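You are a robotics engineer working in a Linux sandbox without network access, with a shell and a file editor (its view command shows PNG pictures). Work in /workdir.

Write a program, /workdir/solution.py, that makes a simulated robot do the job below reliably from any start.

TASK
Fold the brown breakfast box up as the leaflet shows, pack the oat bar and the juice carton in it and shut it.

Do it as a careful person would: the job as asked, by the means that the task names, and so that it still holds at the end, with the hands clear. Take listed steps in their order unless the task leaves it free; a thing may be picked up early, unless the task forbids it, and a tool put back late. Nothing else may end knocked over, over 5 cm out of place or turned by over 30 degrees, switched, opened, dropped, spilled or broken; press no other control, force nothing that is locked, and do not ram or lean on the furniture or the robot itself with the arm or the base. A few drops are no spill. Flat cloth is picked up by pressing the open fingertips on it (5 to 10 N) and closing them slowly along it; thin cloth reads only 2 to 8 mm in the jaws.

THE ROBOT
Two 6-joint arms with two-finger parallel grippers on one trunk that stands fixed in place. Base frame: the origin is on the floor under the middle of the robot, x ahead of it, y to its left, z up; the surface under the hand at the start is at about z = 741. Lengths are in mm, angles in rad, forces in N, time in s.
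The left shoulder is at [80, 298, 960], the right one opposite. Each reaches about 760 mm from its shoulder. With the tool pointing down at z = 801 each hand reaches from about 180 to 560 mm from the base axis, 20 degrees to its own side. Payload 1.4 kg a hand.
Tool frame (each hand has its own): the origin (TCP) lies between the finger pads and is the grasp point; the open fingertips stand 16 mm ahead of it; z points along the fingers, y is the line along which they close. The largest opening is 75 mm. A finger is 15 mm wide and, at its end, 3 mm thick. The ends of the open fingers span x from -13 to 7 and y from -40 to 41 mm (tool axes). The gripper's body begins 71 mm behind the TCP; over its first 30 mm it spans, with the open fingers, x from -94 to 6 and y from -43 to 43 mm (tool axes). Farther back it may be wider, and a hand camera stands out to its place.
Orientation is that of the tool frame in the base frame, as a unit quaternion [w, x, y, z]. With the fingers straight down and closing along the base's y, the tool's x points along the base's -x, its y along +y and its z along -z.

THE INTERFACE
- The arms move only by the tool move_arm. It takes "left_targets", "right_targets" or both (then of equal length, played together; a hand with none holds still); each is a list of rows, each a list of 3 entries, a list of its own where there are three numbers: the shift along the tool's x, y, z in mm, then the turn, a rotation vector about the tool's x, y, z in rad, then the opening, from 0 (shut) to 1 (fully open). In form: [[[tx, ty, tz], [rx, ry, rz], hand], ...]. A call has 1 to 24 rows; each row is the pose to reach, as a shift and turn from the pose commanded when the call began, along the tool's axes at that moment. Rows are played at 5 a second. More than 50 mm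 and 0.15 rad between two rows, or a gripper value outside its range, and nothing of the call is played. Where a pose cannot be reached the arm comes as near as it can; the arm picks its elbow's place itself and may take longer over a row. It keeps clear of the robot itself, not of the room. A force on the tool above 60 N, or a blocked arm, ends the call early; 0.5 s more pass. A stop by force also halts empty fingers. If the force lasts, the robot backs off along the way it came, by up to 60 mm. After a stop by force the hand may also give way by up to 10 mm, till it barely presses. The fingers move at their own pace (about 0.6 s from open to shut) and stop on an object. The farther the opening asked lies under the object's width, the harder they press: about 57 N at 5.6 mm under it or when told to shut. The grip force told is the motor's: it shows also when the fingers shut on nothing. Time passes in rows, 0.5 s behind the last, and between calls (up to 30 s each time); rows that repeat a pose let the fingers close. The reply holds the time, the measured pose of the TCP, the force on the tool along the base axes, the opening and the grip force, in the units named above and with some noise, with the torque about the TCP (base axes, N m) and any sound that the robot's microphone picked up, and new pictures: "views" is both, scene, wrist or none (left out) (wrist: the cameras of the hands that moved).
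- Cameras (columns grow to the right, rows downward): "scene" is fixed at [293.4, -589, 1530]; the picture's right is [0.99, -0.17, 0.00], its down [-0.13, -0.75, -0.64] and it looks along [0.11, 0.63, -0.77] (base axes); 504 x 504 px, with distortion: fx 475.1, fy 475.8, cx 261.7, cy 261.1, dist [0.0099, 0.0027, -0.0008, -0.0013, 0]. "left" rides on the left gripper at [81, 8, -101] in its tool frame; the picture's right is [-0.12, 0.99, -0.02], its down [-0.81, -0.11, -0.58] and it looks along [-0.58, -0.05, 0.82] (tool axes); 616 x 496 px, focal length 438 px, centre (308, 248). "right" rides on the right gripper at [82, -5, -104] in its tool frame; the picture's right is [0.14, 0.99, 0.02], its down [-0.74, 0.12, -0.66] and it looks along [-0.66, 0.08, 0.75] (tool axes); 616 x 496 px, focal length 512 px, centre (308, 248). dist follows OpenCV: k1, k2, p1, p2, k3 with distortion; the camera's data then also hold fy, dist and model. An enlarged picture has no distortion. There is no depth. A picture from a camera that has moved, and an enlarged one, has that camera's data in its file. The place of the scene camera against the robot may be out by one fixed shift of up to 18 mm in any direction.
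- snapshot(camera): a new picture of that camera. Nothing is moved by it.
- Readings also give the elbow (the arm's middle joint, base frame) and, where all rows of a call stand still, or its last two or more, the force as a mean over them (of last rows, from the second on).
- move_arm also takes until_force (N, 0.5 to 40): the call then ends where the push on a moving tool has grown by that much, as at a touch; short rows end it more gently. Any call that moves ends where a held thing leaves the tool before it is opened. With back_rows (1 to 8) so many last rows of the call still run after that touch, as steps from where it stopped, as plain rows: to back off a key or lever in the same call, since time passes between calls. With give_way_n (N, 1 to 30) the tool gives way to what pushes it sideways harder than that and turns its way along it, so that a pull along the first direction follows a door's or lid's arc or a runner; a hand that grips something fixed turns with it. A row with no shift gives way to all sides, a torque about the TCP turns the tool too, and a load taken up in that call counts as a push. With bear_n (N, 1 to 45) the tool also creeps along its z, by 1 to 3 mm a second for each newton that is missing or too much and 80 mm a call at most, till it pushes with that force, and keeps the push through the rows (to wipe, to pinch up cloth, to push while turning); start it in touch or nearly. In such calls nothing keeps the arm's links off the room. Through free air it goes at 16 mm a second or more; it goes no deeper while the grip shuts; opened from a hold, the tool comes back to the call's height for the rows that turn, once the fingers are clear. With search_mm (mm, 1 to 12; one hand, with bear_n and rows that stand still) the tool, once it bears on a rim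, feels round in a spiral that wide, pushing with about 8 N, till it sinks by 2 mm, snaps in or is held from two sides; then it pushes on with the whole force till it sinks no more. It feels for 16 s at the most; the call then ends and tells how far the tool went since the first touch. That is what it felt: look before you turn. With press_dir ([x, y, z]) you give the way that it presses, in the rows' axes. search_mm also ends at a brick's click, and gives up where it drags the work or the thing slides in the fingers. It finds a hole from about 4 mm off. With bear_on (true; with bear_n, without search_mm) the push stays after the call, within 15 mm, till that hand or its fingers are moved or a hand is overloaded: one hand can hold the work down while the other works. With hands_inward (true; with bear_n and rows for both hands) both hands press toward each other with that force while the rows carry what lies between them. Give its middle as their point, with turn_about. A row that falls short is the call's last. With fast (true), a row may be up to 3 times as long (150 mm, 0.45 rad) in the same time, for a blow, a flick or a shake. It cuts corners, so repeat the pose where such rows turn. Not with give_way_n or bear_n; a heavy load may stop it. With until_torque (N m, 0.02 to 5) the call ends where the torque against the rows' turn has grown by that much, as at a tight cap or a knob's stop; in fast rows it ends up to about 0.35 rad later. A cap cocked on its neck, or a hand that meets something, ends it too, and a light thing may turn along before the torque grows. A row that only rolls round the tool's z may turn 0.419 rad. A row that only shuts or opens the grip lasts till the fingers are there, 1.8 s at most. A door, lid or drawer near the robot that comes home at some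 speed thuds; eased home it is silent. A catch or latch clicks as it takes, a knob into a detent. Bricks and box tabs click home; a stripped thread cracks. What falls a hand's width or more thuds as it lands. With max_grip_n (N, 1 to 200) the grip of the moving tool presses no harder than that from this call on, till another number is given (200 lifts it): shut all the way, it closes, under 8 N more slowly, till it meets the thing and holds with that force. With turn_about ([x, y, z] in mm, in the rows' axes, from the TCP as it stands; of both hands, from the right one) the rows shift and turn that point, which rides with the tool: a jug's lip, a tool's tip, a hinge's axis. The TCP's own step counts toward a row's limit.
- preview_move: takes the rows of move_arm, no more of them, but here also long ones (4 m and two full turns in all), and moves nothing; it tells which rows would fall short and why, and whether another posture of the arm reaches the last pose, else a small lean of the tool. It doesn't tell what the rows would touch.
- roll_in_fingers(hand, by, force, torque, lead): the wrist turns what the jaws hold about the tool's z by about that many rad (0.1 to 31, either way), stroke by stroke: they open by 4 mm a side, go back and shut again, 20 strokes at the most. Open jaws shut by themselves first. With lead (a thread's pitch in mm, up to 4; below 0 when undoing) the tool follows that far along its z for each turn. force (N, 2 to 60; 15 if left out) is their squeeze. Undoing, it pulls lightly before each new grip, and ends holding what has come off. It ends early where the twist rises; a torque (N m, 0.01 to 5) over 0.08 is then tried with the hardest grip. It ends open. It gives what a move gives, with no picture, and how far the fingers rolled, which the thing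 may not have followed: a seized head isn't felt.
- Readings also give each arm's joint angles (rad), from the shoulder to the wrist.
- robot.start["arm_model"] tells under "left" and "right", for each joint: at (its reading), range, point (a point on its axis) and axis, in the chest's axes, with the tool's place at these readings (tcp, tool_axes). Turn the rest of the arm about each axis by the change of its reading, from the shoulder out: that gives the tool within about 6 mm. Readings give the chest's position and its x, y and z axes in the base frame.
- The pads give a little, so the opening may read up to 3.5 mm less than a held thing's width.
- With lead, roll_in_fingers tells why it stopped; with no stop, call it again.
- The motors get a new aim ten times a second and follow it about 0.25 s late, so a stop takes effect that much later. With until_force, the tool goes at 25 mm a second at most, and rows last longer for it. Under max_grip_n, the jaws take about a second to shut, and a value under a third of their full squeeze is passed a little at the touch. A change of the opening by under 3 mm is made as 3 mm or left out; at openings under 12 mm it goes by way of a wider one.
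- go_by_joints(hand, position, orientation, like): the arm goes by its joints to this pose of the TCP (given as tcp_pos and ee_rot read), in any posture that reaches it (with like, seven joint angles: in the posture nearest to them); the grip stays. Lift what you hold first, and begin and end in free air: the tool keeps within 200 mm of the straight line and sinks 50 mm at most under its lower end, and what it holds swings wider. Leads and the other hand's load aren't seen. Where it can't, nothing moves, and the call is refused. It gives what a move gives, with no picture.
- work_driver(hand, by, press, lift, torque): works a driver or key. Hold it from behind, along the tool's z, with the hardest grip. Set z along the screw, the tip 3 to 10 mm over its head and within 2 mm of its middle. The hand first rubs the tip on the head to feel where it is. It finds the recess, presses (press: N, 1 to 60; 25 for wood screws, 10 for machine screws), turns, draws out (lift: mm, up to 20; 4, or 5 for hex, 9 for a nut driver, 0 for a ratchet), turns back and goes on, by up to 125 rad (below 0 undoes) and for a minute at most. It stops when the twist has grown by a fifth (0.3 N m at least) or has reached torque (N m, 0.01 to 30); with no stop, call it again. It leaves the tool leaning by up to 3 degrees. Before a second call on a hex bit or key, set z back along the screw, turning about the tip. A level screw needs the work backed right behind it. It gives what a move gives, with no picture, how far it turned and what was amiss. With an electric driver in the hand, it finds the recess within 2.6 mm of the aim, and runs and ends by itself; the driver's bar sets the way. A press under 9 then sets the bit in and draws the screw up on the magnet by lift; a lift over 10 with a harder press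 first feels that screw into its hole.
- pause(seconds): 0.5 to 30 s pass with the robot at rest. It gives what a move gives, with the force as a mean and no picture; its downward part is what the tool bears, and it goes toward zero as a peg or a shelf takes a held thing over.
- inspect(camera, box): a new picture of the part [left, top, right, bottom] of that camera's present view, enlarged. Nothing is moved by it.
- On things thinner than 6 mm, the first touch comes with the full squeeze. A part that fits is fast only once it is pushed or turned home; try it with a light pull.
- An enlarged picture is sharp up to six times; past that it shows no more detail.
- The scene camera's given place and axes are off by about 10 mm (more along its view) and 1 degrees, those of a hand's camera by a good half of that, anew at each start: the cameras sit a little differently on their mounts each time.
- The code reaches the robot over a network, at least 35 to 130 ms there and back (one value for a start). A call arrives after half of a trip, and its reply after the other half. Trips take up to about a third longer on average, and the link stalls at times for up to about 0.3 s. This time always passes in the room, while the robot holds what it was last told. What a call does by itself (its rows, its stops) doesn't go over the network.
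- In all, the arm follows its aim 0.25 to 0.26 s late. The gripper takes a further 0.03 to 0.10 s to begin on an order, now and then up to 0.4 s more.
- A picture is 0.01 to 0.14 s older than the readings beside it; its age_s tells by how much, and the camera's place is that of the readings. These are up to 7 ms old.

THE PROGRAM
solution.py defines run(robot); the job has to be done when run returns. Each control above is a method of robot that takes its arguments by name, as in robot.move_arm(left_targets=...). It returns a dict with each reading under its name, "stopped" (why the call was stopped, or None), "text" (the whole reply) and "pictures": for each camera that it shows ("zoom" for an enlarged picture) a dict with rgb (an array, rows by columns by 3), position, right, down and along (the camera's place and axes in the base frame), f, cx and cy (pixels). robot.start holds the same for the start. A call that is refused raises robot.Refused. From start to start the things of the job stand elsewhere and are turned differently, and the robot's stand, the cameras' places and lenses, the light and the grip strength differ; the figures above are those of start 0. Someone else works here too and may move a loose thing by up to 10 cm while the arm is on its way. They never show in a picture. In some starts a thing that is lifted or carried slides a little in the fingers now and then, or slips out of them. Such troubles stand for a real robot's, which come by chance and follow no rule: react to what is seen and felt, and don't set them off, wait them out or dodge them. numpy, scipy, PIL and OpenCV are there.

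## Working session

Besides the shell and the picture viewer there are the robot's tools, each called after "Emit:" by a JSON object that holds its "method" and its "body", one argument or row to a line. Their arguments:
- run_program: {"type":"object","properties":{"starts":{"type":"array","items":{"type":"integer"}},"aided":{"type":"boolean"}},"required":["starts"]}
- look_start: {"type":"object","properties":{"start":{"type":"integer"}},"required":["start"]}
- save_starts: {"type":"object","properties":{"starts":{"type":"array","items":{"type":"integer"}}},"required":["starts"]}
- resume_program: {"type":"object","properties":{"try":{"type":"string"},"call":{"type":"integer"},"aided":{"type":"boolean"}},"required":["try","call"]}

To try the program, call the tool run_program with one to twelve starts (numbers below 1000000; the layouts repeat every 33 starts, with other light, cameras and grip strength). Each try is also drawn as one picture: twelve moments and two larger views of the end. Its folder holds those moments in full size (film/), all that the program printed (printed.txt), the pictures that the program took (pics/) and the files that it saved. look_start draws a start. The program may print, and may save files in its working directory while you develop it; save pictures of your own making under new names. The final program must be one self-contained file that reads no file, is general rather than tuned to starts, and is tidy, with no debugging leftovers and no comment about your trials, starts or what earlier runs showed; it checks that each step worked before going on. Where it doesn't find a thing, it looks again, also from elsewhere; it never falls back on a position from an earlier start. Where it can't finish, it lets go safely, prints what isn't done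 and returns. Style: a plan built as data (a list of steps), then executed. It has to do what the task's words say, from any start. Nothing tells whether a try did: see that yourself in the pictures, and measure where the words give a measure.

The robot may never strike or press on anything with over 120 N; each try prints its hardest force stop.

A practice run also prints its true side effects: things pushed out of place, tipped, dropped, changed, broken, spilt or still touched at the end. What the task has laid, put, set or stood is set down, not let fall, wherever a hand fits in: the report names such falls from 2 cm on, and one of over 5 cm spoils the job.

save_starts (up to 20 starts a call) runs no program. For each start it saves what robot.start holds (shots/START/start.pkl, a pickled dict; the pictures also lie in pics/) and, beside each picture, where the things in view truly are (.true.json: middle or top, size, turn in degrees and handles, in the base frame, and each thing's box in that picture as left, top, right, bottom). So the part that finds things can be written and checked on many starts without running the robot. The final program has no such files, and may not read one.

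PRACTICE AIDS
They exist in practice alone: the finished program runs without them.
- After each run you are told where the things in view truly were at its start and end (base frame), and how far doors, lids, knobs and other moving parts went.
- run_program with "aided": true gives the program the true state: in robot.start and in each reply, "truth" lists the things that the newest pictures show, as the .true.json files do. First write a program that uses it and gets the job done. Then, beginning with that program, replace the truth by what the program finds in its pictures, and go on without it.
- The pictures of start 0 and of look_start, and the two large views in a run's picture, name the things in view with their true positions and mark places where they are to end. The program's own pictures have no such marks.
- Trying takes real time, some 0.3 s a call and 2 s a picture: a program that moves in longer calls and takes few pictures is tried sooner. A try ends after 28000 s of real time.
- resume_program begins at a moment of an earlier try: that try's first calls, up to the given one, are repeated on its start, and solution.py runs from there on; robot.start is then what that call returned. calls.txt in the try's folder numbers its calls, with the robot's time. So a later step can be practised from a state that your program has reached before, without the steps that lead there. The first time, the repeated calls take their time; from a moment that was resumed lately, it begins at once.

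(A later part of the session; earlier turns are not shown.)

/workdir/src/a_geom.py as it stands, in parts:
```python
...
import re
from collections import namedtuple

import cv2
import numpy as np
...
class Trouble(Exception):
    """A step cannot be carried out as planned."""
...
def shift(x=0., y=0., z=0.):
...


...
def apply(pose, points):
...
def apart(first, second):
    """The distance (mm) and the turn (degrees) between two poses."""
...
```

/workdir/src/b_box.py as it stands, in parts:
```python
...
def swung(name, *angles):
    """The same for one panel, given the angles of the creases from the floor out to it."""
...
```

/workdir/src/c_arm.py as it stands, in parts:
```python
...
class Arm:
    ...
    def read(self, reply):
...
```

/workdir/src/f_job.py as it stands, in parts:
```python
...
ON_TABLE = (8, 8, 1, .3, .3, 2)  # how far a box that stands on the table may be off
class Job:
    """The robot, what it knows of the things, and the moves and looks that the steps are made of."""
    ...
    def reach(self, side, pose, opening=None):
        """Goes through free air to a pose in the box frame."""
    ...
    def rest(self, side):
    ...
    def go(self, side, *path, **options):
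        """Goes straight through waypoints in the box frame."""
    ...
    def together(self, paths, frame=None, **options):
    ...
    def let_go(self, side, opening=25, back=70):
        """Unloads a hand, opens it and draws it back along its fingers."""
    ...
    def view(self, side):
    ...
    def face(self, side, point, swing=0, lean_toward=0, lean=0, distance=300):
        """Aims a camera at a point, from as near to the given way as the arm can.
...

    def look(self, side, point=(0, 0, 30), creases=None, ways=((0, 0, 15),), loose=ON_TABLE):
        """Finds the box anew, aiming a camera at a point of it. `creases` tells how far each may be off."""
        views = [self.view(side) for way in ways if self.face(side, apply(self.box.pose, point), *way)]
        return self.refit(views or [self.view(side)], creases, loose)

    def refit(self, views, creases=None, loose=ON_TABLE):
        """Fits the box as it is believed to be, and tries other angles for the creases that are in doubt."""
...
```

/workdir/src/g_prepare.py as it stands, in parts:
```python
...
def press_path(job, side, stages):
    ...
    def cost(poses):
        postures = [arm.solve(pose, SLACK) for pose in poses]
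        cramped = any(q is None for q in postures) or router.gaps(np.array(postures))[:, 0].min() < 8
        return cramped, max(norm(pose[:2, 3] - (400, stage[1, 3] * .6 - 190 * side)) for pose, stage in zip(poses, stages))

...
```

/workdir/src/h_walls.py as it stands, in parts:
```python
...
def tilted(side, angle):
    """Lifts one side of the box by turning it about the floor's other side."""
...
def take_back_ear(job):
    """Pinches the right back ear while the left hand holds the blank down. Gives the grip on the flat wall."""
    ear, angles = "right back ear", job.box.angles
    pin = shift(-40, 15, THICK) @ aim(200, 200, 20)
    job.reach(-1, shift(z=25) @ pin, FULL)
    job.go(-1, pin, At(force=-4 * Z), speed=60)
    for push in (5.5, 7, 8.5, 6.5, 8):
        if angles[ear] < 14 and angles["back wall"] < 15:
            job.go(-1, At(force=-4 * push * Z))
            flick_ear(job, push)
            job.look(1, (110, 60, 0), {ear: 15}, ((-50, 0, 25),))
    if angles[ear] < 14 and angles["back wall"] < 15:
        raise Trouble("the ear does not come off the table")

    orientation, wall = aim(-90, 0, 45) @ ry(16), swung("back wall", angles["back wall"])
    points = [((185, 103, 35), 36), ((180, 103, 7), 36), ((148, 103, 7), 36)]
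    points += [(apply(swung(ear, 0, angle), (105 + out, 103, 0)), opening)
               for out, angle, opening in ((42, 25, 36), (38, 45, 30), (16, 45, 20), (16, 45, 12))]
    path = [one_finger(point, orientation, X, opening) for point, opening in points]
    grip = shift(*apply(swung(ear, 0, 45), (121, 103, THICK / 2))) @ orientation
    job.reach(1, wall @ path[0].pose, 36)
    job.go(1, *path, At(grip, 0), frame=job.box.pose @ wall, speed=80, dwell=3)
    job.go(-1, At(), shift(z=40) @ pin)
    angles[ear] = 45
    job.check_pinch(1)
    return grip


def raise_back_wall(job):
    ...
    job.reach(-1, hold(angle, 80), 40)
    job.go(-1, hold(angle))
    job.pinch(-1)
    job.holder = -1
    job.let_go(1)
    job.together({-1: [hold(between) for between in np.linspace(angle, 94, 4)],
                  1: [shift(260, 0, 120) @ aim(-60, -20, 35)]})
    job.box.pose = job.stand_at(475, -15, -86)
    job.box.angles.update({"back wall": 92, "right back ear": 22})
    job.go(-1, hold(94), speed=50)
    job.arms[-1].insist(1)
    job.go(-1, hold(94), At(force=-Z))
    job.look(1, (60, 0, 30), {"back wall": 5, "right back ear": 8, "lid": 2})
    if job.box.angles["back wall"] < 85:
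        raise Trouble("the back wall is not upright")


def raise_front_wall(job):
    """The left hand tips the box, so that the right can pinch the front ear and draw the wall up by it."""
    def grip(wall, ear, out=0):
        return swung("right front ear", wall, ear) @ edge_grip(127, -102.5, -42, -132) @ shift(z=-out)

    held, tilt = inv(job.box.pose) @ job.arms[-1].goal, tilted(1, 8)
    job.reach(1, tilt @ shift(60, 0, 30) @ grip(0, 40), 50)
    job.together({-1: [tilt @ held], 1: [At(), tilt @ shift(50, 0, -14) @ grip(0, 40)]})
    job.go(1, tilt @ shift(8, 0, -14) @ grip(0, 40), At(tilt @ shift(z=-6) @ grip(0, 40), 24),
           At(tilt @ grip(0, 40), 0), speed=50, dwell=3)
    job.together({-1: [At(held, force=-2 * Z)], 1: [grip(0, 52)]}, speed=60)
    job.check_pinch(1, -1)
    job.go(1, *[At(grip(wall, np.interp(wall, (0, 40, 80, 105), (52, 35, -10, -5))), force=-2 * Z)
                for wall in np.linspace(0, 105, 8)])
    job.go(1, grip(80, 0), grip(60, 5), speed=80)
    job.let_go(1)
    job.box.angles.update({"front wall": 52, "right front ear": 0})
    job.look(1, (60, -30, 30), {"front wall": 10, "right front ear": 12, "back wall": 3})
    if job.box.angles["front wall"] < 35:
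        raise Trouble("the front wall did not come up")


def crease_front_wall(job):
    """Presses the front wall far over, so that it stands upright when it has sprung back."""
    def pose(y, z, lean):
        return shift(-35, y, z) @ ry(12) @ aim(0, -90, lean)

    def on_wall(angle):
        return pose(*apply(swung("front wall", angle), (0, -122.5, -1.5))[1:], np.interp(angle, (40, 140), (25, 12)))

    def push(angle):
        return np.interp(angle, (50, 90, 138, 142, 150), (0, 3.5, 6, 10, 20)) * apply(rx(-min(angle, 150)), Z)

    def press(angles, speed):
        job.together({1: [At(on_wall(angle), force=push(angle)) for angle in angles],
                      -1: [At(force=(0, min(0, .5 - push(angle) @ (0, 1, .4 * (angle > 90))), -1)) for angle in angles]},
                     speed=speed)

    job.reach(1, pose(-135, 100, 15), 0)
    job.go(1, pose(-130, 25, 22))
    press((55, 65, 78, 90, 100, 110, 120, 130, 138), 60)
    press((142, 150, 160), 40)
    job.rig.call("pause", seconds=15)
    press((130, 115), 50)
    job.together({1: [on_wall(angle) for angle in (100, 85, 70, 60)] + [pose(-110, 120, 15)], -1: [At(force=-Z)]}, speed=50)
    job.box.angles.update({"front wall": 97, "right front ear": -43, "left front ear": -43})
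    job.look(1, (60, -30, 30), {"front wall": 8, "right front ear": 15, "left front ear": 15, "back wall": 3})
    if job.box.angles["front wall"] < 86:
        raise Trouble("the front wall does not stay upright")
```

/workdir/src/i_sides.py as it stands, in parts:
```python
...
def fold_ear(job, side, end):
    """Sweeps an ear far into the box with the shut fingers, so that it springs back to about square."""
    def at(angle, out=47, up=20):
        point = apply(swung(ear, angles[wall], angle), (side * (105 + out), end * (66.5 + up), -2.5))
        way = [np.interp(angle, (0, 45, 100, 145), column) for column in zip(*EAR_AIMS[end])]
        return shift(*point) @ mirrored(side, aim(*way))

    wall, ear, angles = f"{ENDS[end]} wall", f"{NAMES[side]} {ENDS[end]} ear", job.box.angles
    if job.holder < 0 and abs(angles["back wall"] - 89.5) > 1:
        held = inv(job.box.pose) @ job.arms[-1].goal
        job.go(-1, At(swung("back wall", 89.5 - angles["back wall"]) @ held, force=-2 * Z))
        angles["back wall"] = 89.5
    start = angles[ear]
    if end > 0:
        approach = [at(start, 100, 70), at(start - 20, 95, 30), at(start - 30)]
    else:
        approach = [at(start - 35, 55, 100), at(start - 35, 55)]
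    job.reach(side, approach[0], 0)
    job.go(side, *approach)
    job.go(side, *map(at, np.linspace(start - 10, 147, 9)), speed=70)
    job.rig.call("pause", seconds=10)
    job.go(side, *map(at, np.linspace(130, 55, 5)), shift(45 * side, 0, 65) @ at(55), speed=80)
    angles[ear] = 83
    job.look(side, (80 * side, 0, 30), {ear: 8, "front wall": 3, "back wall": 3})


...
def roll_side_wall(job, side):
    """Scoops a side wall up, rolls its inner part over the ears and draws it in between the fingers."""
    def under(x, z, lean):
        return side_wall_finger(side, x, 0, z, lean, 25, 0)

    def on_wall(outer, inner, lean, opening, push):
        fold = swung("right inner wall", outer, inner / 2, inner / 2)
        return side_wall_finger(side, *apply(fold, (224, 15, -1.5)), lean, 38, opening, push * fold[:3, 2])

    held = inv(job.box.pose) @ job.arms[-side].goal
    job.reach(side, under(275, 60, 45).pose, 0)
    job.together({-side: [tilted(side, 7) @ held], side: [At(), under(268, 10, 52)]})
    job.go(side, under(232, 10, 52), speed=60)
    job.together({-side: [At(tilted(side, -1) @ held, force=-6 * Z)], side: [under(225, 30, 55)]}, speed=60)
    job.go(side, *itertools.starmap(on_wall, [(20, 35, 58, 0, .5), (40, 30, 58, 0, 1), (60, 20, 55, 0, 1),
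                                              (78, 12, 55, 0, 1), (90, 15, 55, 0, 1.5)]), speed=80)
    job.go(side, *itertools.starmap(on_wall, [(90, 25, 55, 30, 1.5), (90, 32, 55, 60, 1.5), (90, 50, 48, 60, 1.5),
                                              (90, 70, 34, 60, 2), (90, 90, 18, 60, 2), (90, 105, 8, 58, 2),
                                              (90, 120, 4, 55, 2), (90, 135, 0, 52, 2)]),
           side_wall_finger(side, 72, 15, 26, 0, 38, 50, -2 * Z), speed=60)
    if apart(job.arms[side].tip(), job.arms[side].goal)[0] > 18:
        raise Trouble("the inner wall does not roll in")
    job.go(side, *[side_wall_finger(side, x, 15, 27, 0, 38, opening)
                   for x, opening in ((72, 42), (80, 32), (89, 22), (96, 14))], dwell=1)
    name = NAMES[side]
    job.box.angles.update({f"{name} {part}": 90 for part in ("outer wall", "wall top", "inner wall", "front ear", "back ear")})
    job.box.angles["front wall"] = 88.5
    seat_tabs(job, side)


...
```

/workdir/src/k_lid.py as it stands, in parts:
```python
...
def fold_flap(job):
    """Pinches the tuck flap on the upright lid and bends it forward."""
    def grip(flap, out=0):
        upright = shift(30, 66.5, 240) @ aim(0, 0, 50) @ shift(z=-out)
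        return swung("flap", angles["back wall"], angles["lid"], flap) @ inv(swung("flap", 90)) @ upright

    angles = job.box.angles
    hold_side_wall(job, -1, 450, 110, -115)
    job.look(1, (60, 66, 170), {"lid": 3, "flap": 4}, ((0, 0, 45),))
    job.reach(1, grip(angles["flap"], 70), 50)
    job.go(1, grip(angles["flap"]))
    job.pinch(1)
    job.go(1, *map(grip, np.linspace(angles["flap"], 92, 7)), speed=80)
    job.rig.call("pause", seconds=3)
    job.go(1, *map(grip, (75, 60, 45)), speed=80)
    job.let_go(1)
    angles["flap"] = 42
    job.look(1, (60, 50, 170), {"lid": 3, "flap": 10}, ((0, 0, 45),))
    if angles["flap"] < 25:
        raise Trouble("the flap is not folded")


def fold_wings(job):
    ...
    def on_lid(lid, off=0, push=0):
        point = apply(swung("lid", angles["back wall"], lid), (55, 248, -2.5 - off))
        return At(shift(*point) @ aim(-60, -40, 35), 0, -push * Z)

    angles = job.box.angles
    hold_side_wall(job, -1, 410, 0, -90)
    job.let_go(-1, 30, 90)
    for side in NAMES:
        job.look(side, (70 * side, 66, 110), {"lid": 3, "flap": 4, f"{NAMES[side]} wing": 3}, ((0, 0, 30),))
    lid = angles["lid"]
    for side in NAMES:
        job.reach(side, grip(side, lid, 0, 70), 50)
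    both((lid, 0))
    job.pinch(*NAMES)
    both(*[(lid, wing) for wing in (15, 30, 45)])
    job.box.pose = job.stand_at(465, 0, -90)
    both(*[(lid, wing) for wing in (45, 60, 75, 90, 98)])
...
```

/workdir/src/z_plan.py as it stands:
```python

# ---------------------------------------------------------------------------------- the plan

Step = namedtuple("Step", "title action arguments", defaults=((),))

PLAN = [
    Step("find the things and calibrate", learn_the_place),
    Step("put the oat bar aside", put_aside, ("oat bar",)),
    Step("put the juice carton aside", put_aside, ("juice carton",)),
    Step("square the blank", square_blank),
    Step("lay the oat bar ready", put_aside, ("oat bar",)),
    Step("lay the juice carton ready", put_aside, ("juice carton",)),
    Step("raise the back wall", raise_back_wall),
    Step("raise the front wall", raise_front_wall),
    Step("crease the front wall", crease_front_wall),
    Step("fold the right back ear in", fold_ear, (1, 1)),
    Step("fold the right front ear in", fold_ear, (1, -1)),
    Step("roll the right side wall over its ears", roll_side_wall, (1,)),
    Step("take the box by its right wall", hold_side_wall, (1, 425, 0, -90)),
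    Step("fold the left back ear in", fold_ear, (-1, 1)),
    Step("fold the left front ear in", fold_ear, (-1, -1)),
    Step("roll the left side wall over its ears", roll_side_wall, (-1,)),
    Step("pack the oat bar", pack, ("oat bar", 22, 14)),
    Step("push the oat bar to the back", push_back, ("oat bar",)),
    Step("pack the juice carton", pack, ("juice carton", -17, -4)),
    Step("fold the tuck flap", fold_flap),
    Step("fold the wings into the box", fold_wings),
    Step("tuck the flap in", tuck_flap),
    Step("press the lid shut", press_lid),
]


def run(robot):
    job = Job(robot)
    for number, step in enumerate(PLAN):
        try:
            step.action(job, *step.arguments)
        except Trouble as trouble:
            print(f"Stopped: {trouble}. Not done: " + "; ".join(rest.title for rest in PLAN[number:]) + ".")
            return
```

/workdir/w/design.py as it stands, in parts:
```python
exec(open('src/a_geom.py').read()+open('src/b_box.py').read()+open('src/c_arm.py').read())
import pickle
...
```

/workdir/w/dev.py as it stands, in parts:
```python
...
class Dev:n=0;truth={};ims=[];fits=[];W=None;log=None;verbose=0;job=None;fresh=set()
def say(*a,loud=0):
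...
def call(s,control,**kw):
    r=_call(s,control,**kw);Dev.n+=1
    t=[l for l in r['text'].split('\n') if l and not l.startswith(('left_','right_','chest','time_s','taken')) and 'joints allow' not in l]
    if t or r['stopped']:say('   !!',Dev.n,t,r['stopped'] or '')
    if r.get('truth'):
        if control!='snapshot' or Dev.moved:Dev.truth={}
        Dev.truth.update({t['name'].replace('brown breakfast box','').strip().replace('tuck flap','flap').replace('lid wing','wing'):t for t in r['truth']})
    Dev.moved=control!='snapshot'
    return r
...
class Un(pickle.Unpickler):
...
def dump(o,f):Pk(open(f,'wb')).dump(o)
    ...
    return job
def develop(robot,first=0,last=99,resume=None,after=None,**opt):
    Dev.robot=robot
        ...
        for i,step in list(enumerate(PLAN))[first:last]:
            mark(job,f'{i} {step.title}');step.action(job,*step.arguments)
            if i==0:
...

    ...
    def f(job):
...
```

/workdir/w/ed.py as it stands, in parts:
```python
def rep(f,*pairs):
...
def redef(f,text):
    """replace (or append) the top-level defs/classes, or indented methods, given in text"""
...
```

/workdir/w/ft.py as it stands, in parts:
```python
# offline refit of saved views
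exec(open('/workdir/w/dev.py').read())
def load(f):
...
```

View /workdir/w/m.png

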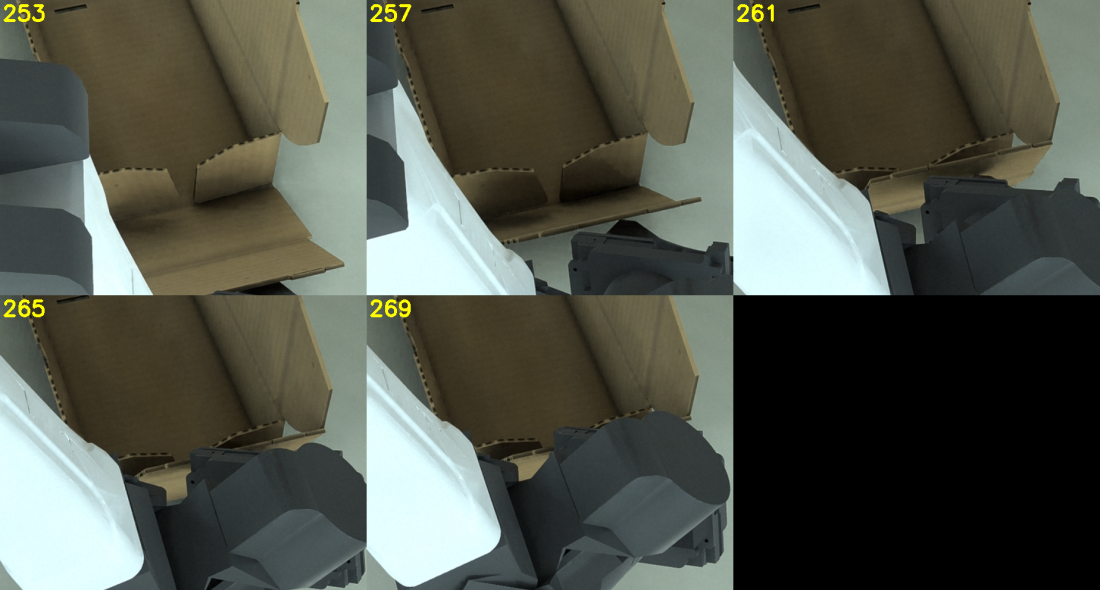

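```bash
cd /workdir && cat > /tmp/e.py <<'EOF'
exec(open('/workdir/w/ed.py').read())
rep('g_prepare.py','[:, 0].min() < 8','[:, 0].min() < 30')
rep('f_job.py','ways=((0, 0, 15),), loose','ways=((0, 0, 15), (55, 20, 15)), loose')
redef('f_job.py','''
    def free_hands(self, keep=None):
        """Takes the hands, but for the one to keep, off whatever they touch."""
        for side, arm in self.arms.items():
            arm.trim = np.zeros(6)
            if side == keep and arm.width > 1.3:
                self.go(side, At(force=-Z))
            elif self.box and arm.goal[2, 3] < self.level + 280:
                for back in (60, 25, 0):
                    with suppress(Trouble):
                        self.let_go(side, min(arm.width + 14, FULL), back)
                        break

    def recover(self, creases):
        """Gets ready to try a step again: frees the hands and sees how the box and some creases stand."""
        self.free_hands(self.holder)
        sides = [side for side in NAMES if side != self.holder]
        for side in sides:
            self.rest(side)
        if self.box:
            views = [view for side in sides for view in self.views_of(side, (40 * side, 0, 40))]
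            self.refit(views, dict.fromkeys(creases, 15), (15, 15, 1, .5, .5, 5))

    def views_of(self, side, point, ways=((0, 0, 15), (55, 20, 15))):
        """Views of a point of the box from several ways."""
        return [self.view(side) for way in ways if self.face(side, apply(self.box.pose, point), *way)] or [self.view(side)]

    def look(self, side, point, creases=None, loose=ON_TABLE, **ways):
        """Finds the box anew, aiming a camera at a point of it. `creases` tells how far each may be off."""
        return self.refit(self.views_of(side, point, **ways), creases, loose)
''')
rep('a_geom.py','from collections import namedtuple\n','from collections import namedtuple\nfrom contextlib import suppress\n')
rep('h_walls.py','{ear: 15}, ((-50, 0, 25),))','{ear: 15}, ways=[(-50, 0, 25)])',
'{"back wall": 92, "right back ear": 22}','{"back wall": 94, "right back ear": 22}',
'{"back wall": 5, "right back ear": 8, "lid": 2}','{"back wall": 3, "right back ear": 8}',
'''"right front ear": 12, "back wall": 3}''','''"right front ear": 12}''',
'''{"front wall": 97, "right front ear": -43, "left front ear": -43}''','''{"front wall": 89, "right front ear": -14, "left front ear": -18}''',
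'''{"front wall": 8, "right front ear": 15, "left front ear": 15, "back wall": 3})
    if job.box.angles["front wall"] < 86:''','''{"front wall": 7, "right front ear": 10, "left front ear": 5, "back wall": 2})
    if job.box.angles["front wall"] < 72:''',
'''    held, tilt = inv(job.box.pose) @ job.arms[-1].goal, tilted(1, 8)
''','''    held, tilt, start = inv(job.box.pose) @ job.arms[-1].goal, tilted(1, 8), job.box.angles["front wall"]
    if start > 35:
        return
    scoop = grip(start, 40)
''',
'''    job.reach(1, tilt @ shift(60, 0, 30) @ grip(0, 40), 50)
    job.together({-1: [tilt @ held], 1: [At(), tilt @ shift(50, 0, -14) @ grip(0, 40)]})
    job.go(1, tilt @ shift(8, 0, -14) @ grip(0, 40), At(tilt @ shift(z=-6) @ grip(0, 40), 24),
           At(tilt @ grip(0, 40), 0), speed=50, dwell=3)
    job.together({-1: [At(held, force=-2 * Z)], 1: [grip(0, 52)]}, speed=60)
''','''    job.reach(1, tilt @ shift(60, 0, 30) @ scoop, 50)
    job.together({-1: [tilt @ held], 1: [At(), tilt @ shift(50, 0, -14) @ scoop]})
    job.go(1, tilt @ shift(8, 0, -14) @ scoop, At(tilt @ shift(z=-6) @ scoop, 24), At(tilt @ scoop, 0), speed=50, dwell=3)
    job.together({-1: [At(held, force=-2 * Z)], 1: [grip(start, 52)]}, speed=60)
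''','np.linspace(0, 105, 8)','np.linspace(start, 105, 8)')
redef('h_walls.py','''
def lean_back_wall(job, angle):
    """Sets the back wall to an angle, if the left hand holds it."""
    if job.holder == -1:
        held = inv(job.box.pose) @ job.arms[-1].goal
        job.go(-1, At(swung("back wall", angle - job.box.angles["back wall"]) @ held, force=-3 * Z), speed=20, dwell=2)
        job.box.angles["back wall"] = angle
''')
rep('i_sides.py','''    if job.holder < 0 and abs(angles["back wall"] - 89.5) > 1:
        held = inv(job.box.pose) @ job.arms[-1].goal
        job.go(-1, At(swung("back wall", 89.5 - angles["back wall"]) @ held, force=-2 * Z))
        angles["back wall"] = 89.5
''','''    lean_back_wall(job, 86)  # keeps its ear off the floor and the lid's wing clear of the side wall
''','''    angles[ear] = 83
    job.look(side, (80 * side, 0, 30), {ear: 8, "front wall": 3, "back wall": 3})
''','''    angles[ear] = 81
    job.look(side, (80 * side, 0, 30), {ear: 12, "front wall": 7, "back wall": 2})
    if angles[ear] < 55:
        raise Trouble("the ear does not stay folded")
''','''    job.go(side, *itertools.starmap(on_wall, [(90, 25''','''    if apart(job.arms[side].tip(), job.arms[side].goal)[0] > 18:
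        job.go(side, on_wall(60, 0, 55, 0, 0), on_wall(25, 0, 55, 0, 0), speed=80)
        raise Trouble("the side wall does not come up")
    job.go(side, *itertools.starmap(on_wall, [(90, 25''',
'''    job.box.angles["front wall"] = 88.5
''','''    job.box.angles["front wall"] = 88.5
    lean_back_wall(job, 88)
''')
s=open('/workdir/src/k_lid.py').read().replace(', ((0, 0, 45),))',', ways=[(0, 0, 45)])').replace(', ((0, 0, 30),))',', ways=[(0, 0, 30)])');open('/workdir/src/k_lid.py','w').write(s)
open('/workdir/src/z_plan.py','w').write('''

# ---------------------------------------------------------------------------------- the plan

# `creases` names those that may stand at any angle when the step has gone wrong.
Step = namedtuple("Step", "title action arguments creases", defaults=((), ()))

PLAN = [
    Step("find the things and calibrate", learn_the_place),
    Step("put the oat bar aside", put_aside, ["oat bar"]),
    Step("put the juice carton aside", put_aside, ["juice carton"]),
    Step("square the blank", square_blank),
    Step("lay the oat bar ready", put_aside, ["oat bar"]),
    Step("lay the juice carton ready", put_aside, ["juice carton"]),
    Step("raise the back wall", raise_back_wall, [], ["back wall", "right back ear"]),
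    Step("raise the front wall", raise_front_wall, [], ["front wall", "right front ear"]),
    Step("crease the front wall", crease_front_wall, [], ["front wall"]),
    Step("fold the right back ear in", fold_ear, [1, 1], ["right back ear"]),
    Step("fold the right front ear in", fold_ear, [1, -1], ["right front ear"]),
    Step("roll the right side wall over its ears", roll_side_wall, [1], ["right outer wall", "right inner wall"]),
    Step("take the box by its right wall", hold_side_wall, [1, 425, 0, -90]),
    Step("fold the left back ear in", fold_ear, [-1, 1], ["left back ear"]),
    Step("fold the left front ear in", fold_ear, [-1, -1], ["left front ear"]),
    Step("roll the left side wall over its ears", roll_side_wall, [-1], ["left outer wall", "left inner wall"]),
    Step("pack the oat bar", pack, ["oat bar", 22, 14]),
    Step("push the oat bar to the back", push_back, ["oat bar"]),
    Step("pack the juice carton", pack, ["juice carton", -17, -4]),
    Step("fold the tuck flap", fold_flap, [], ["flap"]),
    Step("fold the wings into the box", fold_wings, [], ["lid", "right wing", "left wing"]),
    Step("tuck the flap in", tuck_flap, [], ["lid", "flap"]),
    Step("press the lid shut", press_lid, [], ["lid"]),
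]
TRIES = 3


def carry_out(job, step):
    for attempt in range(1, TRIES + 1):
        try:
            if attempt > 1:
                job.recover(step.creases)
            return step.action(job, *step.arguments)
        except Trouble as trouble:
            print(f"Could not {step.title} (attempt {attempt}): {trouble}.")
    raise Trouble(f"could not {step.title}")


def run(robot):
    job = Job(robot)
    for number, step in enumerate(PLAN):
        try:
            carry_out(job, step)
        except Trouble:
            print("Not done: " + "; ".join(rest.title for rest in PLAN[number:]) + ".")
            job.free_hands()
            break
    else:
        print("The box is folded, packed and shut.")
    for side in NAMES:
        with suppress(Trouble):
            job.rest(side)
''')
rep('/workdir/w/dev.py',"step.action(job,*step.arguments)","carry_out(job,step._replace(action=logged(step.action)))",
"def develop(","""def logged(f):
    def g(job,*a):
        try:return f(job,*a)
        except Trouble as e:say('RETRY',Dev.n,e,[f'{f.name}:{f.lineno}' for f in traceback.extract_tb(e.__traceback__) if '/src/' in f.filename][:3]);dump((job,Dev.W,Dev.n,Dev.last),f'state_{Dev.n}.pkl');raise
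    return g
def develop(""",
"and 'joints allow' not in l]","and 'joints allow' not in l and 'cy of its own' not in l]","say('   !!',Dev.n,t,r['stopped'] or '')","say('   !!',Dev.n,str(t)[:150].replace('; the commanded pose is now the measured one',''))")
EOF
python /tmp/e.py; python w/dry.py 2>&1 | tail -5; cat > solution.py <<'EOF'
exec(open('/workdir/w/dev.py').read())
TRIES=1
def run(robot):develop(robot,keep=1,items=1)
EOF
```

```text
  gap 265 r ['seat_tabs:85'] rfe:5f58@0.1 rbe:5f34@0.1 row:1f41@0.1 rwt:2f49@0.1 riw:3f2@0.1
  gap 266 r ['seat_tabs:88'] rfe:4f41@0.3 rbe:4f2@0.3 row:0f41@0.3 rwt:0f49@0.3 riw:3f2@0.0
   # 270 0.80/431 moved [ 0.5 -0.5  0.2] -0.0  fw=89 rfe=90 rbe=90 row=90 rwt=90 riw=90
== 270: end
done 2s
```

Emit:
{"method": "run_program", "body": {
  "starts": [0,1,2,3],
  "aided": true
}}

```text
start 0: the program ran to its end; ended at 668 s after 266 calls; force stops 0; side effects: togo back is still touched; togo left back ear is still touched; togo right side is still touched; togo right roll is still touched; togo right inner is still touched; picture: runs/087_start0/film.png
truly, at the start (base frame, mm): brown breakfast box middle [417.0, 68.0, 742.0], turned -146.0 degrees; oat bar middle [366.0, -306.0, 750.0], turned 132.0 degrees; brown breakfast box inside top [420.0, 65.0, 744.0], turned -146.0 degrees; juice carton middle [366.0, 344.0, 756.0], turned 84.0 degrees; brown breakfast box right back ear middle [361.0, -90.0, 742.0], turned to 0.0 degrees (shut 90.0, open 0.0); brown breakfast box right outer wall middle [299.0, -11.0, 742.0], turned to 0.0 degrees (shut 90.0, open 0.0); brown breakfast box right wall top middle [267.0, -32.0, 742.0], turned to 0.0 degrees (shut 90.0, open 0.0); brown breakfast box right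 inner wall middle [236.0, -53.0, 742.0], turned to 0.0 degrees (shut 90.0, open 0.0); brown breakfast box front wall middle [361.0, 152.0, 742.0], turned to 0.0 degrees (shut 90.0, open 0.0); brown breakfast box left front ear middle [474.0, 226.0, 742.0], turned to -0.0 degrees (shut 90.0, open 0.0); brown breakfast box right lid wing middle [427.0, -168.0, 742.0], turned to 0.0 degrees (shut 90.0, open 0.0); brown breakfast box back wall middle [474.0, -16.0, 742.0], turned to -0.0 degrees (shut 90.0, open 0.0); brown breakfast box right front ear middle [250.0, 76.0, 742.0], turned to -0.0 degrees (shut 90.0, open 0.0); brown breakfast box left outer wall middle [536.0, 148.0, 742.0], turned to 0.0 degrees (shut 90.0, open 0.0); brown breakfast box lid middle [529.0, -99.0, 742.0], turned to 0.0 degrees (shut 90.0, open 0.0); brown breakfast box left wall top middle [568.0, 169.0, 742.0], turned to 0.0 degrees (shut 90.0, open 0.0)
truly, at the end (base frame, mm): brown breakfast box middle [493.0, -18.0, 742.0], turned -83.0 degrees; oat bar middle [581.0, -343.0, 750.0], turned 176.0 degrees; juice carton middle [588.0, 327.0, 756.0], turned 93.0 degrees; brown breakfast box right inner wall middle [502.0, -91.0, 809.0], turned to 15.2 degrees (shut 90.0, open 0.0); brown breakfast box right wall top middle [507.0, -128.0, 812.0], turned to 84.5 degrees (shut 90.0, open 0.0); brown breakfast box left back ear middle [546.0, 124.0, 776.0], turned to -2.5 degrees (shut 90.0, open 0.0); brown breakfast box right outer wall middle [507.0, -128.0, 777.0], turned to 85.5 degrees (shut 90.0, open 0.0); brown breakfast box right back ear middle [544.0, -118.0, 777.0], turned to 89.1 degrees (shut 90.0, open 0.0); brown breakfast box right front ear middle [466.0, -128.0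, 779.0], turned to 89.0 degrees (shut 90.0, open 0.0); brown breakfast box left lid wing middle [551.0, 113.0, 878.0], turned to 0.0 degrees (shut 90.0, open 0.0); brown breakfast box right lid wing middle [581.0, -132.0, 877.0], turned to 0.0 degrees (shut 90.0, open 0.0); brown breakfast box left outer wall middle [476.0, 124.0, 743.0], turned to 0.6 degrees (shut 90.0, open 0.0); brown breakfast box back wall middle [561.0, -10.0, 777.0], turned to 86.9 degrees (shut 90.0, open 0.0); brown breakfast box lid middle [566.0, -9.0, 876.0], turned to -0.1 degrees (shut 90.0, open 0.0); brown breakfast box front wall middle [423.0, -27.0, 777.0], turned to 83.4 degrees (shut 90.0, open 0.0); brown breakfast box left inner wall middle [466.0, 198.0, 746.0], turned to 1.3 degrees (shut 90.0, open 0.0)
truly, parts that move: brown breakfast box right back ear turns from 90 (shut) to 0 (open) degrees: 0 at the start, 0 to 146.5 on the way, 89.1 at the end; brown breakfast box right outer wall turns from 90 (shut) to 0 (open) degrees: 0 at the start, -1.1 to 90.4 on the way, 85.5 at the end; brown breakfast box right wall top turns from 90 (shut) to 0 (open) degrees: 0 at the start, 0 to 84.5 on the way, 84.5 at the end; brown breakfast box right inner wall turns from 90 (shut) to 0 (open) degrees: 0 at the start, 0 to 15.2 on the way, 15.2 at the end; brown breakfast box front wall turns from 90 (shut) to 0 (open) degrees: 0 at the start, -0.3 to 148.1 on the way, 83.4 at the end; brown breakfast box left front ear turns from 90 (shut) to 0 (open) degrees: -0 at the start, -25 to 1.3 on the way, -9.8 at the end; brown breakfast box right lid wing turns from 90 (shut) to 0 (open) degrees: 0 at the start, 0 to 0 on the way, 0 at the end; brown breakfast box back wall turns from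 90 (shut) to 0 (open) degrees: -0 at the start, -0 to 97.2 on the way, 86.9 at the end
Could not roll the right side wall over its ears (attempt 1): the inner wall does not roll in.
TROUBLE 266 could not roll the right side wall over its ears ['carry_out:44']

start 1: the program ran to its end; ended at 1134 s after 474 calls; force stops 0; side effects: none; picture: runs/087_start1/film.png
truly, at the start (base frame, mm): brown breakfast box middle [406.0, 180.0, 744.0], turned -158.0 degrees; oat bar middle [510.0, 419.0, 751.0], turned -18.0 degrees; brown breakfast box inside top [408.0, 176.0, 746.0], turned -158.0 degrees; juice carton middle [273.0, -47.0, 758.0], turned -89.0 degrees; brown breakfast box right lid wing middle [367.0, -53.0, 744.0], turned to 0.0 degrees (shut 90.0, open 0.0); brown breakfast box right front ear middle [244.0, 222.0, 744.0], turned to -0.0 degrees (shut 90.0, open 0.0); brown breakfast box tuck flap middle [517.0, -95.0, 744.0], turned to -0.0 degrees (shut 90.0, open 0.0); brown breakfast box front wall middle [369.0, 273.0, 744.0], turned to 0.0 degrees (shut 90.0, open 0.0); brown breakfast box lid middle [481.0, -6.0, 744.0], turned to 0.0 degrees (shut 90.0, open 0.0)
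truly, at the end (base frame, mm): brown breakfast box middle [402.0, 7.0, 744.0], turned -114.0 degrees; oat bar middle [461.0, 28.0, 754.0], turned -114.0 degrees; brown breakfast box inside top [405.0, 5.0, 746.0], turned -114.0 degrees; juice carton middle [359.0, -34.0, 761.0], turned -23.0 degrees; brown breakfast box left lid wing middle [472.0, 99.0, 871.0], turned to 52.0 degrees (shut 90.0, open 0.0); brown breakfast box right lid wing middle [381.0, -101.0, 870.0], turned to 68.8 degrees (shut 90.0, open 0.0); brown breakfast box left wall top middle [444.0, 103.0, 814.0], turned to 84.4 degrees (shut 90.0, open 0.0); brown breakfast box lid middle [446.0, -13.0, 876.0], turned to 14.4 degrees (shut 90.0, open 0.0); brown breakfast box tuck flap middle [406.0, 5.0, 955.0], turned to 42.0 degrees (shut 90.0, open 0.0); brown breakfast box right wall top middle [359.0, -90.0, 814.0], turned to 82.7 degrees (shut 90.0, open 0.0); brown breakfast box left outer wall middle [445.0, 106.0, 779.0], turned to 89.6 degrees (shut 90.0, open 0.0); brown breakfast box left inner wall middle [442.0, 100.0, 780.0], turned to 95.0 degrees (shut 90.0, open 0.0); brown breakfast box right back ear middle [392.0, -104.0, 777.0], turned to 89.6 degrees (shut 90.0, open 0.0); brown breakfast box right inner wall middle [361.0, -86.0, 780.0], turned to 96.6 degrees (shut 90.0, open 0.0); brown breakfast box right outer wall middle [358.0, -93.0, 779.0], turned to 89.6 degrees (shut 90.0, open 0.0); brown breakfast box back wall middle [462.0, -20.0, 779.0], turned to 91.1 degrees (shut 90.0, open 0.0)
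truly, parts that move: brown breakfast box right lid wing turns from 90 (shut) to 0 (open) degrees: 0 at the start, -0.3 to 97 on the way, 68.8 at the end; brown breakfast box right front ear turns from 90 (shut) to 0 (open) degrees: -0 at the start, -43.5 to 141.2 on the way, 89.6 at the end; brown breakfast box tuck flap turns from 90 (shut) to 0 (open) degrees: -0 at the start, -0 to 87 on the way, 42 at the end; brown breakfast box front wall turns from 90 (shut) to 0 (open) degrees: 0 at the start, 0 to 153 on the way, 89.5 at the end; brown breakfast box lid turns from 90 (shut) to 0 (open) degrees: 0 at the start, -3.5 to 33.5 on the way, 14.4 at the end; brown breakfast box left front ear turns from 90 (shut) to 0 (open) degrees: -0 at the start, -43.3 to 147.4 on the way, 89.6 at the end; brown breakfast box right outer wall turns from 90 (shut) to 0 (open) degrees: -0 at the start, -0.9 to 90.4 on the way, 89.6 at the end; brown breakfast box right wall top turns from 90 (shut) to 0 (open) degrees: -0 at the start, -0 to 95.6 on the way, 82.7 at the end
Could not tuck the flap in (attempt 1): the left arm cannot reach [510.  -2. 833.].
TROUBLE 474 could not tuck the flap in ['carry_out:44']

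start 2: the program ran to its end; ended at 608 s after 246 calls; force stops 0; side effects: togo back is still touched; togo left back ear is still touched; picture: runs/087_start2/film.png
truly, at the start (base frame, mm): brown breakfast box middle [425.0, 88.0, 751.0], turned -68.0 degrees; oat bar middle [495.0, 384.0, 758.0], turned -23.0 degrees; brown breakfast box inside top [429.0, 89.0, 752.0], turned -68.0 degrees; juice carton middle [586.0, -228.0, 763.0], turned -35.0 degrees; brown breakfast box left inner wall middle [345.0, 290.0, 751.0], turned to 0.0 degrees (shut 90.0, open 0.0); brown breakfast box left wall top middle [359.0, 256.0, 751.0], turned to 0.0 degrees (shut 90.0, open 0.0); brown breakfast box left outer wall middle [373.0, 221.0, 751.0], turned to 0.0 degrees (shut 90.0, open 0.0); brown breakfast box left front ear middle [283.0, 176.0, 751.0], turned to -0.0 degrees (shut 90.0, open 0.0); brown breakfast box left back ear middle [468.0, 250.0, 751.0], turned to 0.0 degrees (shut 90.0, open 0.0); brown breakfast box right front ear middle [382.0, -75.0, 751.0], turned to -0.0 degrees (shut 90.0, open 0.0)
truly, at the end (base frame, mm): brown breakfast box middle [483.0, -9.0, 752.0], turned -85.0 degrees; oat bar middle [588.0, 335.0, 758.0], turned 5.0 degrees; brown breakfast box inside top [487.0, -8.0, 753.0], turned -85.0 degrees; juice carton middle [590.0, -339.0, 763.0], turned -94.0 degrees; brown breakfast box left back ear middle [541.0, 132.0, 783.0], turned to -0.6 degrees (shut 90.0, open 0.0); brown breakfast box left lid wing middle [549.0, 121.0, 885.0], turned to 0.0 degrees (shut 90.0, open 0.0); brown breakfast box left outer wall middle [472.0, 134.0, 751.0], turned to 0.6 degrees (shut 90.0, open 0.0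); brown breakfast box back wall middle [552.0, -3.0, 786.0], turned to 85.9 degrees (shut 90.0, open 0.0); brown breakfast box left wall top middle [469.0, 172.0, 751.0], turned to 1.1 degrees (shut 90.0, open 0.0); brown breakfast box lid middle [559.0, -1.0, 885.0], turned to -0.0 degrees (shut 90.0, open 0.0); brown breakfast box right lid wing middle [569.0, -124.0, 888.0], turned to 0.0 degrees (shut 90.0, open 0.0); brown breakfast box right front ear middle [411.0, -142.0, 788.0], turned to -39.9 degrees (shut 90.0, open 0.0); brown breakfast box left inner wall middle [466.0, 209.0, 752.0], turned to 1.1 degrees (shut 90.0, open 0.0); brown breakfast box left front ear middle [391.0, 113.0, 785.0], turned to -39.9 degrees (shut 90.0, open 0.0); brown breakfast box front wall middle [420.0, -13.0, 786.0], turned to 95.5 degrees (shut 90.0, open 0.0); brown breakfast box right wall top middle [497.0, -189.0, 753.0], turned to 1.1 degrees (shut 90.0, open 0.0)
truly, parts that move: brown breakfast box left inner wall turns from 90 (shut) to 0 (open) degrees: 0 at the start, 0 to 2.8 on the way, 1.1 at the end; brown breakfast box left wall top turns from 90 (shut) to 0 (open) degrees: 0 at the start, 0 to 4.1 on the way, 1.1 at the end; brown breakfast box left outer wall turns from 90 (shut) to 0 (open) degrees: 0 at the start, -0.2 to 2.1 on the way, 0.6 at the end; brown breakfast box left front ear turns from 90 (shut) to 0 (open) degrees: -0 at the start, -74.5 to 1.3 on the way, -39.9 at the end; brown breakfast box left back ear turns from 90 (shut) to 0 (open) degrees: 0 at the start, -2.2 to 0 on the way, -0.6 at the end; brown breakfast box right front ear turns from 90 (shut) to 0 (open) degrees: -0 at the start, -74.5 to 51.4 on the way, -39.9 at the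 end; brown breakfast box left lid wing turns from 90 (shut) to 0 (open) degrees: 0 at the start, 0 to 0 on the way, 0 at the end; brown breakfast box front wall turns from 90 (shut) to 0 (open) degrees: 0 at the start, -1.6 to 161.5 on the way, 95.5 at the end
Could not fold the right back ear in (attempt 1): the ear does not stay folded.
TROUBLE 246 could not fold the right back ear in ['carry_out:44']

start 3: the program ran to its end; ended at 653 s after 258 calls; force stops 0; side effects: togo back is still touched; togo left back ear is still touched; togo right side is still touched; togo right roll is still touched; togo right inner is still touched; picture: runs/087_start3/film.png
truly, at the start (base frame, mm): brown breakfast box middle [419.0, 154.0, 743.0], turned -139.0 degrees; oat bar middle [500.0, 467.0, 750.0], turned 9.0 degrees; brown breakfast box inside top [421.0, 151.0, 744.0], turned -139.0 degrees; juice carton middle [577.0, -194.0, 758.0], turned -145.0 degrees; brown breakfast box left front ear middle [455.0, 318.0, 743.0], turned to -0.0 degrees (shut 90.0, open 0.0); brown breakfast box front wall middle [353.0, 230.0, 743.0], turned to 0.0 degrees (shut 90.0, open 0.0); brown breakfast box right lid wing middle [458.0, -79.0, 743.0], turned to 0.0 degrees (shut 90.0, open 0.0); brown breakfast box right front ear middle [251.0, 140.0, 743.0], turned to -0.0 degrees (shut 90.0, open 0.0); brown breakfast box right back ear middle [382.0, -10.0, 743.0], turned to 0.0 degrees (shut 90.0, open 0.0)
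truly, at the end (base frame, mm): brown breakfast box middle [487.0, -14.0, 743.0], turned -83.0 degrees; oat bar middle [588.0, 334.0, 750.0], turned 4.0 degrees; juice carton middle [582.0, -339.0, 758.0], turned -93.0 degrees; brown breakfast box right inner wall middle [496.0, -87.0, 809.0], turned to 13.9 degrees (shut 90.0, open 0.0); brown breakfast box right wall top middle [500.0, -124.0, 812.0], turned to 87.1 degrees (shut 90.0, open 0.0); brown breakfast box left back ear middle [540.0, 129.0, 776.0], turned to -2.1 degrees (shut 90.0, open 0.0); brown breakfast box right outer wall middle [500.0, -125.0, 778.0], turned to 84.7 degrees (shut 90.0, open 0.0); brown breakfast box right back ear middle [538.0, -114.0, 778.0], turned to 88.9 degrees (shut 90.0, open 0.0); brown breakfast box right front ear middle [460.0, -123.0, 779.0], turned to 89.2 degrees (shut 90.0, open 0.0); brown breakfast box left lid wing middle [547.0, 117.0, 878.0], turned to 0.0 degrees (shut 90.0, open 0.0); brown breakfast box right lid wing middle [577.0, -127.0, 878.0], turned to 0.0 degrees (shut 90.0, open 0.0); brown breakfast box left outer wall middle [469.0, 128.0, 743.0], turned to 0.5 degrees (shut 90.0, open 0.0); brown breakfast box back wall middle [555.0, -6.0, 778.0], turned to 86.2 degrees (shut 90.0, open 0.0); brown breakfast box left wall top middle [465.0, 166.0, 744.0], turned to 1.2 degrees (shut 90.0, open 0.0); brown breakfast box lid middle [562.0, -5.0, 877.0], turned to -0.2 degrees (shut 90.0, open 0.0); brown breakfast box front wall middle [417.0, -22.0, 777.0], turned to 84.2 degrees (shut 90.0, open 0.0)
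truly, parts that move: brown breakfast box left front ear turns from 90 (shut) to 0 (open) degrees: -0 at the start, -38.7 to 1.3 on the way, -18 at the end; brown breakfast box front wall turns from 90 (shut) to 0 (open) degrees: 0 at the start, -1.2 to 151.7 on the way, 84.2 at the end; brown breakfast box right lid wing turns from 90 (shut) to 0 (open) degrees: 0 at the start, 0 to 0 on the way, 0 at the end; brown breakfast box right front ear turns from 90 (shut) to 0 (open) degrees: -0 at the start, -39.1 to 143.4 on the way, 89.2 at the end; brown breakfast box right back ear turns from 90 (shut) to 0 (open) degrees: 0 at the start, 0 to 144.3 on the way, 88.9 at the end; brown breakfast box left outer wall turns from 90 (shut) to 0 (open) degrees: 0 at the start, -1.1 to 2.1 on the way, 0.5 at the end; brown breakfast box left wall top turns from 90 (shut) to 0 (open) degrees: 0 at the start, 0 to 4.4 on the way, 1.2 at the end; brown breakfast box left inner wall turns from 90 (shut) to 0 (open) degrees: 0 at the start, 0 to 2.1 on the way, 1.3 at the end
Could not roll the right side wall over its ears (attempt 1): the inner wall does not roll in.
TROUBLE 258 could not roll the right side wall over its ears ['carry_out:44']
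```

```bash
cd /workdir; w/tl 7
```

```text
087_start0
0:0 83:1 108:2 128:3 168:4 173:5 178:6 215:7 227:8 238:9 249:10 260:11 
RETRY 266 the inner wall does not roll in ['roll_side_wall:66']
262 l [-94 72 59] e[-2.5 1.7 6.1] f[0.9 0.2 -1. ] w2.4 | r [268 0 10] e[-1.1 -7.3 -7.1] f[-0.1 0.8 0.7] w0.0
263 r [232 0 10] e[-0.8 -1.2 -0.6] f[0.1 0.2 -0.1] w0.0
264 l [-86 72 57] e[-1.4 1.4 0.4] f[-0.1 -0.6 -6.3] w2.4 | r [225 0 30] e[2.7 -0.6 -4.8] f[-0.5 0.3 0.8] w0.0
265 r [100 15 117] e[-0.8 -0.5 0.1] f[-1.6 0.3 -1. ] w0.0
266 r [97 15 26] e[-6. 25.5 41. ] f[-1.4 5.5 -14.1] w50.4
RETRY 266 the inner wall does not roll in ['roll_side_wall:66']
TROUBLE 266 could not roll the right side wall over its ears ['carry_out:44']
087_start1
0:0 82:1 101:2 137:3 157:4 176:5 181:6 219:7 232:8 243:9 254:10 265:11 283:12 299:13 309:14 319:15 334:16 367:17 377:18 416:19 438:20 474:21 
RETRY 474 the left arm cannot reach [510.  -2. 833.] ['tuck_flap:100', 'reach:40', 'fly:36']
466 l [-141 -38 170] e[-1. 10.9 11.8] f[0. -2.8 0.2] w19.9
467 r [55 -34 121] e[2.4 0.4 5.7] f[-1.6 1. -4. ] w0.0
469 r [55 21 179] e[0.7 1. 2.3] f[-0.7 0.5 -1.3] w0.0
 # 474 0.74/368 moved [-4.4 -62.5 0.2] -23.9 ERR [2.1 -1.1 0.2] -0.3 lid=16(14) rwt=90(83) riw=90(97) rw=90(69) lwt=90(84) liw=90(95) lw=90(52)
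== 474: 21 tuck the flap in
RETRY 474 the left arm cannot reach [510. -2. 833.] ['tuck_flap:100', 'reach:40', 'fly:36']
TROUBLE 474 could not tuck the flap in ['carry_out:44']
087_start2
0:0 83:1 104:2 123:3 149:4 169:5 174:6 210:7 224:8 235:9 
RETRY 246 the ear does not stay folded ['fold_ear:33']
236 l [-89 71 58] e[-1.7 2. -5.2] f[-0.3 -0.2 -2.3] w2.2
239 r [151 79 21] e[-4.2 -7.6 -2.3] f[1.2 1. 1.6] w0.0
240 r [68 39 23] e[-7.2 -7.1 -0.9] f[0.4 1.9 -1. ] w0.0
242 r [180 32 89] e[1.6 3.4 3.3] f[-0.7 -0.3 -1. ] w0.0
 # 246 0.90/589 moved [-2.4 2.1 1.1] 0.4 ERR [-0.4 -0.2 -0.1] -0.1 t1 bw=86(86) rbe=15
RETRY 246 the ear does not stay folded ['fold_ear:33']
TROUBLE 246 could not fold the right back ear in ['carry_out:44']
087_start3
0:0 81:1 101:2 120:3 147:4 166:5 171:6 207:7 219:8 230:9 241:10 252:11 
RETRY 258 the inner wall does not roll in ['roll_side_wall:66']
254 l [-95 71 59] e[-1.3 0.8 3.3] f[0.7 0.5 0.2] w2.4 | r [268 0 10] e[-1.7 -5.9 -5.6] f[0.2 0.8 0.6] w0.0
255 r [232 0 10] e[-1.5 -0.8 0.7] f[0.4 0.7 0.4] w0.0
256 l [-87 71 56] e[-1.3 1.8 -0.7] f[0.4 -0.4 -6.4] w2.4 | r [225 0 30] e[1.6 1.3 -2.5] f[0.2 -0.2 1.2] w0.0
257 r [100 15 117] e[0.3 -0.5 -0.9] f[-1.9 0.5 -1. ] w0.0
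258 r [97 15 26] e[-3.6 21.4 42.3] f[-2. 8.9 -17.7] w50.2
RETRY 258 the inner wall does not roll in ['roll_side_wall:66']
TROUBLE 258 could not roll the right side wall over its ears ['carry_out:44']
```

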